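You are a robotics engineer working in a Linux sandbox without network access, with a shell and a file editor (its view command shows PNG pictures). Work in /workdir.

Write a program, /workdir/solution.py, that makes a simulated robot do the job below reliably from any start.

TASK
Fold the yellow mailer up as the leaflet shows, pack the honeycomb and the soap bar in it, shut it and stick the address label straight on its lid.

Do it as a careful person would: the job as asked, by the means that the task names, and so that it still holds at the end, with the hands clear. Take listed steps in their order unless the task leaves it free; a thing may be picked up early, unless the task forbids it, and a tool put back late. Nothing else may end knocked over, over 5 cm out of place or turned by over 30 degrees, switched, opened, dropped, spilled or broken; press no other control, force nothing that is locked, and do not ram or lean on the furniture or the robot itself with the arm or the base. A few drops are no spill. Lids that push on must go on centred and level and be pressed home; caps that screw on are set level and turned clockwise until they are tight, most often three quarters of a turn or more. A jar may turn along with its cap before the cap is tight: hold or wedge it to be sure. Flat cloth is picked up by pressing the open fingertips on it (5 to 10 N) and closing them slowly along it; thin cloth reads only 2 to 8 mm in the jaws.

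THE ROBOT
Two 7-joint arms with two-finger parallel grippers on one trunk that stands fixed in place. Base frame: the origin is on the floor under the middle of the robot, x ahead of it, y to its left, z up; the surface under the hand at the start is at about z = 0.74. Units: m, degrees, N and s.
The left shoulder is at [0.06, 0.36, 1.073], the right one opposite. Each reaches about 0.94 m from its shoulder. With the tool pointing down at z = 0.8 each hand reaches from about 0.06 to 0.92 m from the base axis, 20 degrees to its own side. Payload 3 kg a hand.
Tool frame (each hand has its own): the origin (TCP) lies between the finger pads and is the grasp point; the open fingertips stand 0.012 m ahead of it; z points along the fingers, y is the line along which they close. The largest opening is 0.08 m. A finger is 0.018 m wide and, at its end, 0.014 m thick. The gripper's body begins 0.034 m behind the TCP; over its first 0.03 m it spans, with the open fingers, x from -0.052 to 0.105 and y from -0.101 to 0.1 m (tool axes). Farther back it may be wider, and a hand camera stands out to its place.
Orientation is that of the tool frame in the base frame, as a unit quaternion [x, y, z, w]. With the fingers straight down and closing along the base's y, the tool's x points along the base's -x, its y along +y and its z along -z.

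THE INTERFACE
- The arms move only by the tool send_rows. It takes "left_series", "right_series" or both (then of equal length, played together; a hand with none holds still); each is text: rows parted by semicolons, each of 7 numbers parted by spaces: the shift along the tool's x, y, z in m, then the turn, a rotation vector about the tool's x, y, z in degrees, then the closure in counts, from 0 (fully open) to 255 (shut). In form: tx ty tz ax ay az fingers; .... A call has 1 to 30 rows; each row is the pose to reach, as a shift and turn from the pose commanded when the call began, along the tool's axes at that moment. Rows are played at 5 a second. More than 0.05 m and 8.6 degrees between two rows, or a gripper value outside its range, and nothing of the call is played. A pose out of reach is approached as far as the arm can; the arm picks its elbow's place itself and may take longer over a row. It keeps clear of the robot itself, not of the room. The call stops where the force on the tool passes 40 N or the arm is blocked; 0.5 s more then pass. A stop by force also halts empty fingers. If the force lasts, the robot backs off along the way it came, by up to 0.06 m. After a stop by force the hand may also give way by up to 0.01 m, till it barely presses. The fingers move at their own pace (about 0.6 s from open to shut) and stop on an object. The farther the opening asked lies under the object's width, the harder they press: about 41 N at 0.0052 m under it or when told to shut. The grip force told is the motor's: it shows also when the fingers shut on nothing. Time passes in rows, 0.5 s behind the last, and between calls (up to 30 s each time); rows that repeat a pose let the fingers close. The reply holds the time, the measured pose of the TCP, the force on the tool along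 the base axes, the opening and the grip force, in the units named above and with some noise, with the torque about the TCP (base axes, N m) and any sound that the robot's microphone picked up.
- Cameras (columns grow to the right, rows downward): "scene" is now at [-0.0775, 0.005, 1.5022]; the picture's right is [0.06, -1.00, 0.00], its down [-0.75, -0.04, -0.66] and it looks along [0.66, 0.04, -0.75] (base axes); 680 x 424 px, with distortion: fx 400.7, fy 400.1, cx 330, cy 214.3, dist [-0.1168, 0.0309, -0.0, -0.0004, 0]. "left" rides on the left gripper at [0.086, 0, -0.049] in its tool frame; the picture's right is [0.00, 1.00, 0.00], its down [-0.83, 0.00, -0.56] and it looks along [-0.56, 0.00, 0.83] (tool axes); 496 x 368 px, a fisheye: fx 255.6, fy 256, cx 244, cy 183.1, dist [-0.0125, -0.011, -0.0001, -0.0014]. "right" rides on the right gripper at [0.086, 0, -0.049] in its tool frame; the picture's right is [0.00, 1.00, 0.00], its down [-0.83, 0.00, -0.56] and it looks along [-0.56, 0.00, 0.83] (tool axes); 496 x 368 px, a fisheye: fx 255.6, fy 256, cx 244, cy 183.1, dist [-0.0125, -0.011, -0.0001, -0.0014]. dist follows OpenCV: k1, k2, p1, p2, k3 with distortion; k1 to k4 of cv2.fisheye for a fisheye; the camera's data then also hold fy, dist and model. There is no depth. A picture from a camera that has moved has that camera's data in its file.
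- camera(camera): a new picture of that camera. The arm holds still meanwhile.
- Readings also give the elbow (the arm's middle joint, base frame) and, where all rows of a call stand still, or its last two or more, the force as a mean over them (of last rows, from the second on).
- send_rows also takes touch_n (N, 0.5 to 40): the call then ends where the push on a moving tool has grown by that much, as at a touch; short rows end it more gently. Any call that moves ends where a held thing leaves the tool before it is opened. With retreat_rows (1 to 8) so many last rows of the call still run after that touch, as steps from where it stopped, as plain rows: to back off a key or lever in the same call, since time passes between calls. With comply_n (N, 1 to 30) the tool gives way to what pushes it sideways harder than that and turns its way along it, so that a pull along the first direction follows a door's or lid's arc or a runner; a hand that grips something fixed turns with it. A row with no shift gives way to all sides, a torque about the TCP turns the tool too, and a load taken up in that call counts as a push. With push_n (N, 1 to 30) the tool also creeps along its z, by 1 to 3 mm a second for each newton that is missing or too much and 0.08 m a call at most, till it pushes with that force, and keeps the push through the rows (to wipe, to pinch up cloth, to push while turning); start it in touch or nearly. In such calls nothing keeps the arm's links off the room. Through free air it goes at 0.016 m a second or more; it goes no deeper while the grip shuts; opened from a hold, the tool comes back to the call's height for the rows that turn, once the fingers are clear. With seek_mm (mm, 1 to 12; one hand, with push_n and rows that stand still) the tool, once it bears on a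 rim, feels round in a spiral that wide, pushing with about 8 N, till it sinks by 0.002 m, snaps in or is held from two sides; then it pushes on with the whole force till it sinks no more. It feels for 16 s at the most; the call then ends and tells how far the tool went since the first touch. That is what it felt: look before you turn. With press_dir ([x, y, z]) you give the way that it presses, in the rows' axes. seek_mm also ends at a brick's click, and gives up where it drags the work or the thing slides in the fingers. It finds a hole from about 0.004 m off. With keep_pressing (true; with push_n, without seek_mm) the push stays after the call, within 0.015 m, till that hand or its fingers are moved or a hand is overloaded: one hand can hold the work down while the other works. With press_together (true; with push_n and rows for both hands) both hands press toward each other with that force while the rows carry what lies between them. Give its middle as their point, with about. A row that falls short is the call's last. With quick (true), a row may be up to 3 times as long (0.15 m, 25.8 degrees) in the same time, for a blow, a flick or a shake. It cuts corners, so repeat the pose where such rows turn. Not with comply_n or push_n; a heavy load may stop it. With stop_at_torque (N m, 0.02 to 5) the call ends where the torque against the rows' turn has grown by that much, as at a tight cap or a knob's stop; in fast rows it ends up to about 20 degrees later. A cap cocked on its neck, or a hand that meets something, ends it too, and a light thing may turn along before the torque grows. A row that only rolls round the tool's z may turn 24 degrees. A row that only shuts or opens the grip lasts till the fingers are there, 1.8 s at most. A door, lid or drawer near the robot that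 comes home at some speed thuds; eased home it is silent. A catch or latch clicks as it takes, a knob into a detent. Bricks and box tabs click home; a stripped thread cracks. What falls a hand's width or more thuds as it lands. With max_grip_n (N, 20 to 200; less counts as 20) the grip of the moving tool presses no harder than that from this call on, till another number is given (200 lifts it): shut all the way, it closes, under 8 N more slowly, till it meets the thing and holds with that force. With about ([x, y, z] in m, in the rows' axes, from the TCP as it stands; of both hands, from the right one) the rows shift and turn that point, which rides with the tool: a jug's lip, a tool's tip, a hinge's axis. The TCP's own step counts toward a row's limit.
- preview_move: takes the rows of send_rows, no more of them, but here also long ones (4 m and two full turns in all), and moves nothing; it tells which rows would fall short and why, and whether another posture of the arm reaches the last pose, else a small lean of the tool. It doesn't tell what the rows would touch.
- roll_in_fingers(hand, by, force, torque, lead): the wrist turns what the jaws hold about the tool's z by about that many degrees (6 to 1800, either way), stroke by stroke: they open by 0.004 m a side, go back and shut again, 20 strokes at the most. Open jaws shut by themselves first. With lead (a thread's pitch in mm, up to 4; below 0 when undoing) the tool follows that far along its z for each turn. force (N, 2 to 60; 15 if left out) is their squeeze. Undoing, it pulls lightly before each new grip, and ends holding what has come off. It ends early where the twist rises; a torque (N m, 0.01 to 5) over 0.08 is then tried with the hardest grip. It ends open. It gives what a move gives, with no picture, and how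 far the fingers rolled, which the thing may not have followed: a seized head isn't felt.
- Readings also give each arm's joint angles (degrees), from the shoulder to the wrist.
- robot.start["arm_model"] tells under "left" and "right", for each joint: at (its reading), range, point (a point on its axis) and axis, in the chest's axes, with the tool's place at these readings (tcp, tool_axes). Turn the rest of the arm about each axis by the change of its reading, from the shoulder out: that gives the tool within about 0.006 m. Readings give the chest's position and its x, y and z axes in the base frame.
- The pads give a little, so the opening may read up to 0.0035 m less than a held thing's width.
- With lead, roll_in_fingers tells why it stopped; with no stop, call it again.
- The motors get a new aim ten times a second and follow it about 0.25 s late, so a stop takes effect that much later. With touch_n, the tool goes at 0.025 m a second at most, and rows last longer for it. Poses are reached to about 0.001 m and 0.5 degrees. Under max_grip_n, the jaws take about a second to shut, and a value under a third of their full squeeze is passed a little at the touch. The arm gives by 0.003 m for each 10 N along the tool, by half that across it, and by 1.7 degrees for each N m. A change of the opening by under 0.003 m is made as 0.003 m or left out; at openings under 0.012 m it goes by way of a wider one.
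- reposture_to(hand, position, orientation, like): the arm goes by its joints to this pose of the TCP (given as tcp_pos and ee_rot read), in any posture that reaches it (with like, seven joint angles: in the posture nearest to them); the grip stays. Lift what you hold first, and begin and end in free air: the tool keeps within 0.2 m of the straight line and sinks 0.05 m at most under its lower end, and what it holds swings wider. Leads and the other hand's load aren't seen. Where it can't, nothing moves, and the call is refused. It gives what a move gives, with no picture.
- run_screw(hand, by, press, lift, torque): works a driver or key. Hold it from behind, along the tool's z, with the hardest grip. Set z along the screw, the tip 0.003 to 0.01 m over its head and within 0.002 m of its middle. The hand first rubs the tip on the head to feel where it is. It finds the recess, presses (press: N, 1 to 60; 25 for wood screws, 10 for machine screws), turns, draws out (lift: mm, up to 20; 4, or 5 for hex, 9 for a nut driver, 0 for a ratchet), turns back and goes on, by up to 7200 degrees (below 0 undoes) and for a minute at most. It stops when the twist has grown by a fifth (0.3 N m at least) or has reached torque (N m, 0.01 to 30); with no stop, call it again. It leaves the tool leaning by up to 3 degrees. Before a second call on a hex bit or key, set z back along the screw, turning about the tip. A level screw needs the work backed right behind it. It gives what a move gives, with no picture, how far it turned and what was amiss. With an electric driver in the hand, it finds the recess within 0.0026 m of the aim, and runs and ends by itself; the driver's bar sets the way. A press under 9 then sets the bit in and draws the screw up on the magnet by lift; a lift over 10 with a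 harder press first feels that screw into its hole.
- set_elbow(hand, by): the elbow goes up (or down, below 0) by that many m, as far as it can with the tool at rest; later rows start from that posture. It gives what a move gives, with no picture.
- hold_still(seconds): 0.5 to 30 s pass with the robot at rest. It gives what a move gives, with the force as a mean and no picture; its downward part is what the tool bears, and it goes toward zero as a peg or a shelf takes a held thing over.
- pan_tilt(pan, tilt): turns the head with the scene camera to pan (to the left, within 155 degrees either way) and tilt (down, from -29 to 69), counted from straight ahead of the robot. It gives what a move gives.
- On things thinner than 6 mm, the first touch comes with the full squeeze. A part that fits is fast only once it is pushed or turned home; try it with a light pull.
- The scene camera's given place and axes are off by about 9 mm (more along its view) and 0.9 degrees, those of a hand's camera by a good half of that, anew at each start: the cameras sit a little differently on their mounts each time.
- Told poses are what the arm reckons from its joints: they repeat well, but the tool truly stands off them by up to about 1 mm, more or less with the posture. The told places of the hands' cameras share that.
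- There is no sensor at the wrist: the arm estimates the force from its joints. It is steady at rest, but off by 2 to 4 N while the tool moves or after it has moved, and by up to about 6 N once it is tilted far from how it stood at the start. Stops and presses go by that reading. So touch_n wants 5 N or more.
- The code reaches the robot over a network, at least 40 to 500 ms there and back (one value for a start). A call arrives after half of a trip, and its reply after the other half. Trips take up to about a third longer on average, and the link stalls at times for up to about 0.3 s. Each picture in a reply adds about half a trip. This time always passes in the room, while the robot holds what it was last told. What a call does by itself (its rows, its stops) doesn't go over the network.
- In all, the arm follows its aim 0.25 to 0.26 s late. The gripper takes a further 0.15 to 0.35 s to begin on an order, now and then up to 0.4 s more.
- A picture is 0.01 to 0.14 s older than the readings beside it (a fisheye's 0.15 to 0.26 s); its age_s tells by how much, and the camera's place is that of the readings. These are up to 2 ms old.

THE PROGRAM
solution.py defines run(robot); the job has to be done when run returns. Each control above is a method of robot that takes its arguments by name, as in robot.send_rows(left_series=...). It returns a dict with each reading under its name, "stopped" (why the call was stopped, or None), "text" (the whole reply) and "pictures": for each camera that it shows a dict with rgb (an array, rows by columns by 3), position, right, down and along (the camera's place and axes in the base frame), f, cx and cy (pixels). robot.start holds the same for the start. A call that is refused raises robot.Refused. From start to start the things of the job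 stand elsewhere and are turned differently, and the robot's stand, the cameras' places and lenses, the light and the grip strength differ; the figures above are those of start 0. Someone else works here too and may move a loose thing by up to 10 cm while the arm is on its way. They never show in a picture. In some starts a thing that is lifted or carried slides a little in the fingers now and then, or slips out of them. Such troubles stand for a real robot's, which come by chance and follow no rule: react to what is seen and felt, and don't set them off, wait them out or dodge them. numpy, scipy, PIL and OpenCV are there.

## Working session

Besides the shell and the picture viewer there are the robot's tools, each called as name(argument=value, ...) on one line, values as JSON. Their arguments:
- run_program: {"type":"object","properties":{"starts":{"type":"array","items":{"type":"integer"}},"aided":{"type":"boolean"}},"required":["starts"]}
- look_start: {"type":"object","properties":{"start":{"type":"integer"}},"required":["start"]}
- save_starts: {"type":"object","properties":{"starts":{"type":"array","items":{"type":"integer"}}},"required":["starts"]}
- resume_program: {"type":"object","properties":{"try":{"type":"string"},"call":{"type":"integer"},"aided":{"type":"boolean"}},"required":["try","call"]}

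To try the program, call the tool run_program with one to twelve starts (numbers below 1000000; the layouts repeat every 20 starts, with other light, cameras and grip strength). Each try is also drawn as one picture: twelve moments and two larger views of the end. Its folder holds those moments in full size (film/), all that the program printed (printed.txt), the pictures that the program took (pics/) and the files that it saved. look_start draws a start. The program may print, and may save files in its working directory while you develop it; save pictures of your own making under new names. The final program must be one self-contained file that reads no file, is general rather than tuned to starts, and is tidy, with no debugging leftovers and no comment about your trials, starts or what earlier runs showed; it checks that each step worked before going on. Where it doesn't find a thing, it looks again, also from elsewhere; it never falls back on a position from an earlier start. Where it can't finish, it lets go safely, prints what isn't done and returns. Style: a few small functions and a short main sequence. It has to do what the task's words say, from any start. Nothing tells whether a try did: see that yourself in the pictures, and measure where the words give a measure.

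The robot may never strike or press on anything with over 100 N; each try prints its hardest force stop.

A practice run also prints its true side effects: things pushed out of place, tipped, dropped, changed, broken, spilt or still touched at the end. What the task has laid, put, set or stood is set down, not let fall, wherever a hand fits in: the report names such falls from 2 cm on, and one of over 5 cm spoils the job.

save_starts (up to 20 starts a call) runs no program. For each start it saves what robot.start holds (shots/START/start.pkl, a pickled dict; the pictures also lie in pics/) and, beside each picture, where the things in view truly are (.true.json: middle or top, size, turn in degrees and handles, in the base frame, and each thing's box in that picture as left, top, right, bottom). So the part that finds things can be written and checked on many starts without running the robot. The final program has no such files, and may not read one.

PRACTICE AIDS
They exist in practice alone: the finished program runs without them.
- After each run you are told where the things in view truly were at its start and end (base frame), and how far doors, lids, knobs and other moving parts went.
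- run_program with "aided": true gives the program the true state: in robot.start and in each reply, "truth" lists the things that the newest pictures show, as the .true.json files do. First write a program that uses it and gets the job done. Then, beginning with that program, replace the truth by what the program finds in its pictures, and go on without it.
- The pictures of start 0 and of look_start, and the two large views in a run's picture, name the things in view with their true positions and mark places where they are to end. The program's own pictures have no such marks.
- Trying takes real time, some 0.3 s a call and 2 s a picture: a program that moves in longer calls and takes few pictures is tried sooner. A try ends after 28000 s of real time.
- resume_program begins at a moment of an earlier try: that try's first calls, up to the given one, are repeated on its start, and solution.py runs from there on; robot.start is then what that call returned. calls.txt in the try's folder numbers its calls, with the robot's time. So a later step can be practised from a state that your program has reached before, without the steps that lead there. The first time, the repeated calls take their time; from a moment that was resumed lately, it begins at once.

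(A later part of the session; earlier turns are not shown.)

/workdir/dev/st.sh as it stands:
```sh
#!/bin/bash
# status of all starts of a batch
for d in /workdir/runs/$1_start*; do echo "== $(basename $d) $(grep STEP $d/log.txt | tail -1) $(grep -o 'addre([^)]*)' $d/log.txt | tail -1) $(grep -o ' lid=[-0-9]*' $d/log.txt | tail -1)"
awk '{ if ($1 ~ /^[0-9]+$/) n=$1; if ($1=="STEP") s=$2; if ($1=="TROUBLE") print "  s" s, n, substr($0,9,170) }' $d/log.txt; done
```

run_program(starts=[108,246,205,209,210,211,212,214], aided=true)

```text
start 108: the program ran to its end; ended at 1496 s after 999 calls; force stops 0; side effects: none; picture: runs/104_start108/film.png
truly, at the start (base frame, m): yellow mailer middle [0.436, 0.03, 0.741], turned 4.0 degrees; honeycomb middle [0.359, 0.374, 0.75], turned 87.0 degrees; yellow mailer inside top [0.435, 0.034, 0.743], turned 4.0 degrees; soap bar middle [0.613, 0.251, 0.749], turned -25.0 degrees; address label middle [0.349, -0.254, 0.815], turned -120.0 degrees; yellow mailer right front ear middle [0.554, -0.054, 0.741], turned to -0.0 degrees (shut 90.0, open 0.0); yellow mailer front wall middle [0.442, -0.062, 0.741], turned to 0.0 degrees (shut 90.0, open 0.0); leaflet middle [0.815, -0.01, 0.873], turned -96.0 degrees; yellow mailer right outer wall middle [0.555, 0.038, 0.741], turned to 0.0 degrees (shut 90.0, open 0.0); yellow mailer right wall top middle [0.59, 0.04, 0.741], turned to 0.0 degrees (shut 90.0, open 0.0); label feeder middle [0.378, -0.271, 0.777], turned -120.0 degrees; yellow mailer right inner wall middle [0.625, 0.042, 0.741], turned to 0.0 degrees (shut 90.0, open 0.0); yellow mailer right lid wing middle [0.524, 0.222, 0.741], turned to 0.0 degrees (shut 90.0, open 0.0); yellow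 mailer tuck flap middle [0.418, 0.302, 0.741], turned to -0.0 degrees (shut 90.0, open 0.0); yellow mailer lid middle [0.424, 0.214, 0.741], turned to -0.0 degrees (shut 90.0, open 0.0); yellow mailer right back ear middle [0.542, 0.129, 0.741], turned to 0.0 degrees (shut 90.0, open 0.0)
truly, at the end (base frame, m): address label middle [0.526, 0.078, 0.804], turned -91.0 degrees; label feeder middle [0.378, -0.27, 0.777], turned -120.0 degrees
truly, parts that move: yellow mailer right front ear turns from 90 (shut) to 0 (open) degrees: -0 at the start, -3.3 to 152.6 on the way, 89.5 at the end; yellow mailer front wall turns from 90 (shut) to 0 (open) degrees: 0 at the start, -20.3 to 111.6 on the way, 89.4 at the end; yellow mailer right outer wall turns from 90 (shut) to 0 (open) degrees: 0 at the start, -0.1 to 90.4 on the way, 89.6 at the end; yellow mailer right wall top turns from 90 (shut) to 0 (open) degrees: 0 at the start, 0 to 98.3 on the way, 89.5 at the end; yellow mailer right inner wall turns from 90 (shut) to 0 (open) degrees: 0 at the start, 0 to 105.6 on the way, 89.8 at the end; yellow mailer right lid wing turns from 90 (shut) to 0 (open) degrees: 0 at the start, 0 to 156.7 on the way, 91.7 at the end; yellow mailer tuck flap turns from 90 (shut) to 0 (open) degrees: -0 at the start, -1.2 to 118.6 on the way, 88.1 at the end; yellow mailer lid turns from 90 (shut) to 0 (open) degrees: -0 at the start, -35.6 to 91.5 on the way, 91.5 at the end

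start 246: the program ran to its end; ended at 1889 s after 1117 calls; force stops 0; side effects: none; picture: runs/104_start246/film.png
truly, at the start (base frame, m): yellow mailer middle [0.392, 0.085, 0.741], turned -111.0 degrees; honeycomb middle [0.376, 0.402, 0.75], turned -145.0 degrees; yellow mailer inside top [0.396, 0.084, 0.743], turned -111.0 degrees; soap bar middle [0.63, 0.426, 0.749], turned -106.0 degrees; address label middle [0.326, -0.258, 0.815], turned -63.0 degrees; yellow mailer right lid wing middle [0.529, -0.075, 0.741], turned to 0.0 degrees (shut 90.0, open 0.0); yellow mailer right back ear middle [0.437, -0.053, 0.741], turned to 0.0 degrees (shut 90.0, open 0.0); yellow mailer lid middle [0.564, 0.019, 0.741], turned to -0.0 degrees (shut 90.0, open 0.0); yellow mailer back wall middle [0.479, 0.051, 0.741], turned to -0.0 degrees (shut 90.0, open 0.0); yellow mailer tuck flap middle [0.646, -0.013, 0.741], turned to -0.0 degrees (shut 90.0, open 0.0); yellow mailer right outer wall middle [0.349, -0.027, 0.741], turned to 0.0 degrees (shut 90.0, open 0.0); yellow mailer right wall top middle [0.336, -0.059, 0.741], turned to 0.0 degrees (shut 90.0, open 0.0); yellow mailer left lid wing middle [0.601, 0.112, 0.741], turned to 0.0 degrees (shut 90.0, open 0.0); yellow mailer right inner wall middle [0.324, -0.091, 0.741], turned to 0.0 degrees (shut 90.0, open 0.0); label feeder middle [0.355, -0.243, 0.777], turned -63.0 degrees; yellow mailer left back ear middle [0.518, 0.157, 0.741], turned to 0.0 degrees (shut 90.0, open 0.0)
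truly, at the end (base frame, m): yellow mailer middle [0.524, 0.104, 0.741], turned -91.0 degrees; address label middle [0.326, -0.258, 0.815], turned -63.0 degrees; label feeder middle [0.355, -0.243, 0.777], turned -63.0 degrees; yellow mailer left wall top middle [0.525, 0.189, 0.805], turned to 89.0 degrees (shut 90.0, open 0.0)
truly, parts that move: yellow mailer right lid wing turns from 90 (shut) to 0 (open) degrees: 0 at the start, 0 to 159 on the way, 92.9 at the end; yellow mailer right back ear turns from 90 (shut) to 0 (open) degrees: 0 at the start, 0 to 153.7 on the way, 89.5 at the end; yellow mailer lid turns from 90 (shut) to 0 (open) degrees: -0 at the start, -36.7 to 90.6 on the way, 90.6 at the end; yellow mailer back wall turns from 90 (shut) to 0 (open) degrees: -0 at the start, -0 to 133.6 on the way, 91.1 at the end; yellow mailer tuck flap turns from 90 (shut) to 0 (open) degrees: -0 at the start, -2.3 to 118.9 on the way, 89 at the end; yellow mailer right outer wall turns from 90 (shut) to 0 (open) degrees: 0 at the start, -0.1 to 90.4 on the way, 89.6 at the end; yellow mailer right wall top turns from 90 (shut) to 0 (open) degrees: 0 at the start, 0 to 98.2 on the way, 90.2 at the end; yellow mailer left lid wing turns from 90 (shut) to 0 (open) degrees: 0 at the start, 0 to 157.4 on the way, 93.2 at the end
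step 13 call 1107 the label is out of reach
Stopped: the label is out of reach. Not done: stick the label on, end

start 205: the program ran to its end; ended at 1745 s after 938 calls; force stops 0; side effects: none; picture: runs/104_start205/film.png
truly, at the start (base frame, m): yellow mailer middle [0.534, -0.058, 0.741], turned -136.0 degrees; honeycomb middle [0.755, 0.262, 0.75], turned -26.0 degrees; yellow mailer inside top [0.537, -0.061, 0.743], turned -136.0 degrees; soap bar middle [0.651, 0.218, 0.749], turned 66.0 degrees; address label middle [0.639, -0.449, 0.815], turned -69.0 degrees; yellow mailer right lid wing middle [0.591, -0.261, 0.741], turned to 0.0 degrees (shut 90.0, open 0.0); label feeder middle [0.67, -0.437, 0.777], turned -69.0 degrees; yellow mailer left inner wall middle [0.67, 0.074, 0.741], turned to 0.0 degrees (shut 90.0, open 0.0); yellow mailer right back ear middle [0.517, -0.202, 0.741], turned to 0.0 degrees (shut 90.0, open 0.0); yellow mailer left wall top middle [0.646, 0.05, 0.741], turned to 0.0 degrees (shut 90.0, open 0.0); yellow mailer left front ear middle [0.551, 0.086, 0.741], turned to -0.0 degrees (shut 90.0, open 0.0); yellow mailer lid middle [0.663, -0.19, 0.741], turned to -0.0 degrees (shut 90.0, open 0.0); yellow mailer left outer wall middle [0.621, 0.026, 0.741], turned to 0.0 degrees (shut 90.0, open 0.0); yellow mailer tuck flap middle [0.724, -0.253, 0.741], turned to -0.0 degrees (shut 90.0, open 0.0); yellow mailer right wall top middle [0.423, -0.165, 0.741], turned to 0.0 degrees (shut 90.0, open 0.0); yellow mailer right inner wall middle [0.398, -0.189, 0.741], turned to 0.0 degrees (shut 90.0, open 0.0)
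truly, at the end (base frame, m): address label middle [0.567, -0.018, 0.804], turned -91.0 degrees; label feeder middle [0.67, -0.437, 0.777], turned -69.0 degrees
truly, parts that move: yellow mailer right lid wing turns from 90 (shut) to 0 (open) degrees: 0 at the start, 0 to 157.5 on the way, 93.1 at the end; yellow mailer left inner wall turns from 90 (shut) to 0 (open) degrees: 0 at the start, 0 to 114.2 on the way, 91.7 at the end; yellow mailer right back ear turns from 90 (shut) to 0 (open) degrees: 0 at the start, 0 to 154.6 on the way, 89.5 at the end; yellow mailer left wall top turns from 90 (shut) to 0 (open) degrees: 0 at the start, 0 to 89.2 on the way, 87.7 at the end; yellow mailer left front ear turns from 90 (shut) to 0 (open) degrees: -0 at the start, -0 to 146.2 on the way, 89.5 at the end; yellow mailer lid turns from 90 (shut) to 0 (open) degrees: -0 at the start, -39.6 to 91.5 on the way, 91.5 at the end; yellow mailer left outer wall turns from 90 (shut) to 0 (open) degrees: 0 at the start, -0.1 to 90.4 on the way, 89.6 at the end; yellow mailer tuck flap turns from 90 (shut) to 0 (open) degrees: -0 at the start, -2.2 to 120 on the way, 88.5 at the end

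start 209: the program ran to its end; ended at 740 s after 523 calls; force stops 1, the hardest at 43 N; side effects: none; picture: runs/104_start209/film.png
truly, at the start (base frame, m): yellow mailer middle [0.506, 0.064, 0.741], turned -55.0 degrees; honeycomb middle [0.423, 0.468, 0.75], turned 50.0 degrees; yellow mailer inside top [0.509, 0.067, 0.743], turned -55.0 degrees; soap bar middle [0.63, 0.487, 0.749], turned 77.0 degrees; address label middle [0.436, -0.268, 0.815], turned -119.0 degrees; yellow mailer left lid wing middle [0.599, 0.254, 0.741], turned to 0.0 degrees (shut 90.0, open 0.0); yellow mailer left back ear middle [0.516, 0.209, 0.741], turned to 0.0 degrees (shut 90.0, open 0.0); yellow mailer right inner wall middle [0.616, -0.09, 0.741], turned to 0.0 degrees (shut 90.0, open 0.0); yellow mailer right wall top middle [0.596, -0.062, 0.741], turned to 0.0 degrees (shut 90.0, open 0.0); yellow mailer tuck flap middle [0.728, 0.222, 0.741], turned to -0.0 degrees (shut 90.0, open 0.0); yellow mailer lid middle [0.656, 0.171, 0.741], turned to -0.0 degrees (shut 90.0, open 0.0); yellow mailer right outer wall middle [0.575, -0.033, 0.741], turned to 0.0 degrees (shut 90.0, open 0.0); yellow mailer left inner wall middle [0.396, 0.219, 0.741], turned to 0.0 degrees (shut 90.0, open 0.0); yellow mailer left wall top middle [0.416, 0.191, 0.741], turned to 0.0 degrees (shut 90.0, open 0.0); yellow mailer right back ear middle [0.646, 0.026, 0.741], turned to 0.0 degrees (shut 90.0, open 0.0); yellow mailer left outer wall middle [0.436, 0.162, 0.741], turned to 0.0 degrees (shut 90.0, open 0.0)
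truly, at the end (base frame, m): yellow mailer middle [0.578, 0.079, 0.741], turned -96.0 degrees; honeycomb middle [0.482, 0.483, 0.75], turned -180.0 degrees; yellow mailer inside top [0.582, 0.079, 0.743], turned -96.0 degrees; soap bar middle [0.63, 0.487, 0.749], turned 77.0 degrees; address label middle [0.436, -0.268, 0.815], turned -119.0 degrees; label feeder middle [0.465, -0.284, 0.777], turned -119.0 degrees
truly, parts that move: yellow mailer left lid wing turns from 90 (shut) to 0 (open) degrees: 0 at the start, 0 to 0.1 on the way, 0.1 at the end; yellow mailer left back ear turns from 90 (shut) to 0 (open) degrees: 0 at the start, 0 to 156 on the way, 87.6 at the end; yellow mailer right inner wall turns from 90 (shut) to 0 (open) degrees: 0 at the start, 0 to 0 on the way, -0 at the end; yellow mailer right wall top turns from 90 (shut) to 0 (open) degrees: 0 at the start, 0 to 0.1 on the way, 0 at the end; yellow mailer tuck flap turns from 90 (shut) to 0 (open) degrees: -0 at the start, -0 to 1.1 on the way, 1 at the end; yellow mailer lid turns from 90 (shut) to 0 (open) degrees: -0 at the start, -3.3 to 0.6 on the way, 0.1 at the end; yellow mailer right outer wall turns from 90 (shut) to 0 (open) degrees: 0 at the start, -0.1 to 2.4 on the way, 0.4 at the end; yellow mailer left inner wall turns from 90 (shut) to 0 (open) degrees: 0 at the start, 0 to 119.2 on the way, 71.3 at the end
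step 6 call 512 stopped in row 5 (right hand): the force on the tool passed its limit at 43 N (the readings are from after the stop); the commanded pose is now the measured one
Stopped: stopped in row 5 (right hand): the force on the tool passed its limit at 43 N (the readings are from after the stop); the commanded pose is now the measured one. Not done: close the left side, fold the last ear, close the right side, pack the honeycomb, pack the soap bar, fold the wings, shut the lid, stick the label on, end

start 210: the program ran to its end; ended at 1616 s after 948 calls; force stops 0; side effects: none; picture: runs/104_start210/film.png
truly, at the start (base frame, m): yellow mailer middle [0.437, 0.051, 0.741], turned -116.0 degrees; honeycomb middle [0.453, 0.411, 0.75], turned 119.0 degrees; yellow mailer inside top [0.441, 0.049, 0.743], turned -116.0 degrees; soap bar middle [0.674, 0.251, 0.749], turned -31.0 degrees; address label middle [0.512, -0.283, 0.815], turned -69.0 degrees; label feeder middle [0.543, -0.271, 0.777], turned -69.0 degrees; yellow mailer right lid wing middle [0.559, -0.121, 0.741], turned to 0.0 degrees (shut 90.0, open 0.0); yellow mailer right back ear middle [0.47, -0.091, 0.741], turned to 0.0 degrees (shut 90.0, open 0.0); yellow mailer lid middle [0.602, -0.031, 0.741], turned to -0.0 degrees (shut 90.0, open 0.0); yellow mailer tuck flap middle [0.681, -0.07, 0.741], turned to -0.0 degrees (shut 90.0, open 0.0); yellow mailer back wall middle [0.521, 0.01, 0.741], turned to -0.0 degrees (shut 90.0, open 0.0); yellow mailer left front ear middle [0.405, 0.192, 0.741], turned to -0.0 degrees (shut 90.0, open 0.0); yellow mailer right wall top middle [0.369, -0.088, 0.741], turned to 0.0 degrees (shut 90.0, open 0.0); yellow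 mailer right outer wall middle [0.384, -0.057, 0.741], turned to 0.0 degrees (shut 90.0, open 0.0); yellow mailer left inner wall middle [0.521, 0.22, 0.741], turned to 0.0 degrees (shut 90.0, open 0.0); yellow mailer left wall top middle [0.506, 0.19, 0.741], turned to 0.0 degrees (shut 90.0, open 0.0)
truly, at the end (base frame, m): yellow mailer middle [0.549, 0.077, 0.741], turned -91.0 degrees; address label middle [0.551, 0.059, 0.804], turned -91.0 degrees; label feeder middle [0.543, -0.271, 0.777], turned -69.0 degrees
truly, parts that move: yellow mailer right lid wing turns from 90 (shut) to 0 (open) degrees: 0 at the start, 0 to 156.1 on the way, 92.1 at the end; yellow mailer right back ear turns from 90 (shut) to 0 (open) degrees: 0 at the start, 0 to 156 on the way, 89.5 at the end; yellow mailer lid turns from 90 (shut) to 0 (open) degrees: -0 at the start, -36.8 to 91.5 on the way, 91.5 at the end; yellow mailer tuck flap turns from 90 (shut) to 0 (open) degrees: -0 at the start, -1.9 to 120.2 on the way, 88.5 at the end; yellow mailer back wall turns from 90 (shut) to 0 (open) degrees: -0 at the start, -0 to 134.2 on the way, 90.7 at the end; yellow mailer left front ear turns from 90 (shut) to 0 (open) degrees: -0 at the start, -0 to 146.3 on the way, 89.5 at the end; yellow mailer right wall top turns from 90 (shut) to 0 (open) degrees: 0 at the start, 0 to 99.5 on the way, 89.5 at the end; yellow mailer right outer wall turns from 90 (shut) to 0 (open) degrees: 0 at the start, -0.2 to 90.5 on the way, 89.6 at the end

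start 211: the program ran to its end; ended at 1240 s after 829 calls; force stops 0; side effects: none; picture: runs/104_start211/film.png
truly, at the start (base frame, m): yellow mailer middle [0.507, 0.092, 0.741], turned -42.0 degrees; honeycomb middle [0.316, 0.401, 0.75], turned 178.0 degrees; yellow mailer inside top [0.51, 0.095, 0.743], turned -42.0 degrees; soap bar middle [0.449, 0.346, 0.749], turned -120.0 degrees; address label middle [0.332, -0.375, 0.815], turned -108.0 degrees; yellow mailer right front ear middle [0.529, -0.051, 0.741], turned to -0.0 degrees (shut 90.0, open 0.0); yellow mailer right wall top middle [0.622, -0.011, 0.741], turned to 0.0 degrees (shut 90.0, open 0.0); yellow mailer right inner wall middle [0.647, -0.034, 0.741], turned to 0.0 degrees (shut 90.0, open 0.0); yellow mailer left lid wing middle [0.557, 0.297, 0.741], turned to 0.0 degrees (shut 90.0, open 0.0); yellow mailer right outer wall middle [0.596, 0.012, 0.741], turned to 0.0 degrees (shut 90.0, open 0.0); yellow mailer front wall middle [0.445, 0.024, 0.741], turned to 0.0 degrees (shut 90.0, open 0.0); yellow mailer left back ear middle [0.485, 0.236, 0.741], turned to 0.0 degrees (shut 90.0, open 0.0); yellow mailer right back ear middle [0.652, 0.085, 0.741], turned to 0.0 degrees (shut 90.0, open 0.0); leaflet middle [0.838, 0.002, 0.873], turned -93.0 degrees; yellow mailer left inner wall middle [0.366, 0.219, 0.741], turned to 0.0 degrees (shut 90.0, open 0.0); yellow mailer tuck flap middle [0.689, 0.294, 0.741], turned to -0.0 degrees (shut 90.0, open 0.0)
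truly, at the end (base frame, m): yellow mailer middle [0.522, -0.009, 0.741], turned -89.0 degrees; honeycomb middle [0.5, 0.145, 0.75], turned 158.0 degrees; yellow mailer inside top [0.526, -0.009, 0.743], turned -89.0 degrees; soap bar middle [0.44, 0.381, 0.749], turned 0.0 degrees; address label middle [0.332, -0.375, 0.815], turned -108.0 degrees; label feeder middle [0.363, -0.385, 0.777], turned -108.0 degrees
truly, parts that move: yellow mailer right front ear turns from 90 (shut) to 0 (open) degrees: -0 at the start, -3.8 to 153.2 on the way, 89.5 at the end; yellow mailer right wall top turns from 90 (shut) to 0 (open) degrees: 0 at the start, 0 to 98.7 on the way, 89.9 at the end; yellow mailer right inner wall turns from 90 (shut) to 0 (open) degrees: 0 at the start, 0 to 105.6 on the way, 89.5 at the end; yellow mailer left lid wing turns from 90 (shut) to 0 (open) degrees: 0 at the start, 0 to 0.1 on the way, 0.1 at the end; yellow mailer right outer wall turns from 90 (shut) to 0 (open) degrees: 0 at the start, -0.1 to 90.4 on the way, 89.6 at the end; yellow mailer front wall turns from 90 (shut) to 0 (open) degrees: 0 at the start, -18.1 to 109.8 on the way, 89.6 at the end; yellow mailer left back ear turns from 90 (shut) to 0 (open) degrees: 0 at the start, 0 to 155.3 on the way, 89.6 at the end; yellow mailer right back ear turns from 90 (shut) to 0 (open) degrees: 0 at the start, 0 to 155.8 on the way, 89.5 at the end
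step 9 call 818 stopped in row 2 (left hand): the force on the tool changed by as much as was asked; the commanded pose now lies on the row's line, as far along as the tool got
Stopped: stopped in row 2 (left hand): the force on the tool changed by as much as was asked; the commanded pose now lies on the row's line, as far along as the tool got. Not done: pack the honeycomb, pack the soap bar, fold the wings, shut the lid, stick the label on, end

start 212: the program ran to its end; ended at 1458 s after 952 calls; force stops 0; side effects: none; picture: runs/104_start212/film.png
truly, at the start (base frame, m): yellow mailer middle [0.579, 0.099, 0.741], turned -150.0 degrees; honeycomb middle [0.41, 0.276, 0.75], turned -122.0 degrees; yellow mailer inside top [0.581, 0.095, 0.743], turned -150.0 degrees; soap bar middle [0.629, 0.353, 0.749], turned 44.0 degrees; address label middle [0.474, -0.296, 0.815], turned -65.0 degrees; yellow mailer left front ear middle [0.63, 0.235, 0.741], turned to -0.0 degrees (shut 90.0, open 0.0); yellow mailer front wall middle [0.532, 0.179, 0.741], turned to 0.0 degrees (shut 90.0, open 0.0); yellow mailer right lid wing middle [0.585, -0.112, 0.741], turned to 0.0 degrees (shut 90.0, open 0.0); yellow mailer tuck flap middle [0.716, -0.136, 0.741], turned to -0.0 degrees (shut 90.0, open 0.0); label feeder middle [0.503, -0.282, 0.777], turned -65.0 degrees; yellow mailer lid middle [0.672, -0.061, 0.741], turned to -0.0 degrees (shut 90.0, open 0.0); yellow mailer left outer wall middle [0.683, 0.159, 0.741], turned to 0.0 degrees (shut 90.0, open 0.0); yellow mailer right front ear middle [0.436, 0.122, 0.741], turned to -0.0 degrees (shut 90.0, open 0.0); yellow mailer left wall top middle [0.713, 0.177, 0.741], turned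 to 0.0 degrees (shut 90.0, open 0.0); yellow mailer right back ear middle [0.528, -0.037, 0.741], turned to 0.0 degrees (shut 90.0, open 0.0); yellow mailer left inner wall middle [0.743, 0.194, 0.741], turned to 0.0 degrees (shut 90.0, open 0.0)
truly, at the end (base frame, m): address label middle [0.568, 0.055, 0.804], turned -88.0 degrees; label feeder middle [0.503, -0.282, 0.777], turned -65.0 degrees
truly, parts that move: yellow mailer left front ear turns from 90 (shut) to 0 (open) degrees: -0 at the start, -0 to 146.6 on the way, 89.5 at the end; yellow mailer front wall turns from 90 (shut) to 0 (open) degrees: 0 at the start, -19.6 to 110.7 on the way, 89.4 at the end; yellow mailer right lid wing turns from 90 (shut) to 0 (open) degrees: 0 at the start, 0 to 156.5 on the way, 92.2 at the end; yellow mailer tuck flap turns from 90 (shut) to 0 (open) degrees: -0 at the start, -1.1 to 120.2 on the way, 89.4 at the end; yellow mailer lid turns from 90 (shut) to 0 (open) degrees: -0 at the start, -38.2 to 91.5 on the way, 91.5 at the end; yellow mailer left outer wall turns from 90 (shut) to 0 (open) degrees: 0 at the start, 0 to 90.4 on the way, 89.6 at the end; yellow mailer right front ear turns from 90 (shut) to 0 (open) degrees: -0 at the start, -3.6 to 155.9 on the way, 89.5 at the end; yellow mailer left wall top turns from 90 (shut) to 0 (open) degrees: 0 at the start, 0 to 89.6 on the way, 88.5 at the end

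start 214: the program ran to its end; ended at 1488 s after 986 calls; force stops 0; side effects: none; picture: runs/104_start214/film.png
truly, at the start (base frame, m): yellow mailer middle [0.63, 0.047, 0.741], turned 92.0 degrees; honeycomb middle [0.51, 0.215, 0.75], turned -154.0 degrees; yellow mailer inside top [0.626, 0.046, 0.743], turned 92.0 degrees; soap bar middle [0.847, 0.173, 0.749], turned -131.0 degrees; address label middle [0.473, -0.295, 0.815], turned -98.0 degrees; yellow mailer right back ear middle [0.535, 0.156, 0.741], turned to 0.0 degrees (shut 90.0, open 0.0); yellow mailer right inner wall middle [0.624, 0.236, 0.741], turned to 0.0 degrees (shut 90.0, open 0.0); yellow mailer right lid wing middle [0.442, 0.141, 0.741], turned to 0.0 degrees (shut 90.0, open 0.0); yellow mailer right wall top middle [0.625, 0.201, 0.741], turned to 0.0 degrees (shut 90.0, open 0.0); yellow mailer right outer wall middle [0.627, 0.167, 0.741], turned to 0.0 degrees (shut 90.0, open 0.0); yellow mailer left inner wall middle [0.636, -0.143, 0.741], turned to 0.0 degrees (shut 90.0, open 0.0); yellow mailer left wall top middle [0.635, -0.108, 0.741], turned to 0.0 degrees (shut 90.0, open 0.0); yellow mailer back wall middle [0.537, 0.044, 0.741], turned to -0.0 degrees (shut 90.0, open 0.0); yellow mailer left outer wall middle [0.634, -0.073, 0.741], turned to 0.0 degrees (shut 90.0, open 0.0); label feeder middle [0.506, -0.3, 0.777], turned -98.0 degrees; yellow mailer left back ear middle [0.542, -0.069, 0.741], turned to 0.0 degrees (shut 90.0, open 0.0)
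truly, at the end (base frame, m): address label middle [0.56, 0.027, 0.804], turned -93.0 degrees; label feeder middle [0.506, -0.3, 0.777], turned -98.0 degrees
truly, parts that move: yellow mailer right back ear turns from 90 (shut) to 0 (open) degrees: 0 at the start, 0 to 156.5 on the way, 89.6 at the end; yellow mailer right inner wall turns from 90 (shut) to 0 (open) degrees: 0 at the start, 0 to 109.9 on the way, 91.6 at the end; yellow mailer right lid wing turns from 90 (shut) to 0 (open) degrees: 0 at the start, 0 to 160.5 on the way, 94.7 at the end; yellow mailer right wall top turns from 90 (shut) to 0 (open) degrees: 0 at the start, 0 to 99.7 on the way, 87.8 at the end; yellow mailer right outer wall turns from 90 (shut) to 0 (open) degrees: 0 at the start, -0.1 to 90.4 on the way, 89.6 at the end; yellow mailer left inner wall turns from 90 (shut) to 0 (open) degrees: 0 at the start, 0 to 112.9 on the way, 91.8 at the end; yellow mailer left wall top turns from 90 (shut) to 0 (open) degrees: 0 at the start, 0 to 89.2 on the way, 87.6 at the end; yellow mailer back wall turns from 90 (shut) to 0 (open) degrees: -0 at the start, -0 to 132.8 on the way, 90.7 at the end
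```

```bash
cd /workdir; dev/st.sh 104
```

```text
== 104_start108 STEP 14 999 t1495 real2718 addre(17,3,64,-0,2)  lid=91
  s1 75 stopped in row 2 (left hand): the held thing left the tool; the commanded pose is now the measured one park_goods:803
== 104_start205 STEP 14 938 t1744 real3007 addre(18,2,64,-0,2)  lid=91
== 104_start209 STEP 6 312 t439 real857   lid=-0
  s6 478 the tabs of the side wall do not click home press_home:1117
  s6 512 stopped in row 5 (right hand): the force on the tool passed its limit at 43 N (the readings are from after the stop); the commanded pose is now the measured one prop_wall
== 104_start210 STEP 14 948 t1615 real2875 addre(18,1,64,-0,2)  lid=91
== 104_start211 STEP 9 625 t953 real1804   lid=0
  s9 689 stopped in row 9 (left hand): the held thing left the tool; the commanded pose is now the measured one pack:1177
  s9 732 stopped in row 2 (left hand): the force on the tool changed by as much as was asked; the commanded pose now lies on the row's line, as far along as the tool got pick:778
  s9 775 stopped in row 2 (left hand): the force on the tool changed by as much as was asked; the commanded pose now lies on the row's line, as far along as the tool got pick:778
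  s9 818 stopped in row 2 (left hand): the force on the tool changed by as much as was asked; the commanded pose now lies on the row's line, as far along as the tool got pick:778
== 104_start212 STEP 14 952 t1458 real2700 addre(18,6,64,0,2)  lid=91
== 104_start214 STEP 14 986 t1487 real2669 addre(16,2,64,0,2)  lid=91
== 104_start246 STEP 13 921 t1484 real2667   lid=89
  s1 95 stopped in row 1 (left hand): the held thing left the tool; the commanded pose is now the measured one park_goods:803
```

```bash
cd /workdir && cp -r src src_104 && ls && wc -l src/*.py
```

```text
dev
pics
runs
shots
solution.py
src
src_085
src_093
src_104
start0
  126 src/a_base.py
  270 src/b_sight.py
  185 src/c_rig.py
  163 src/d_find.py
  118 src/e_room.py
   71 src/f_walls.py
  209 src/g_sides.py
  106 src/h_lid.py
  108 src/i_label.py
   28 src/m_main.py
  115 src/z_debug.py
 1499 total
```

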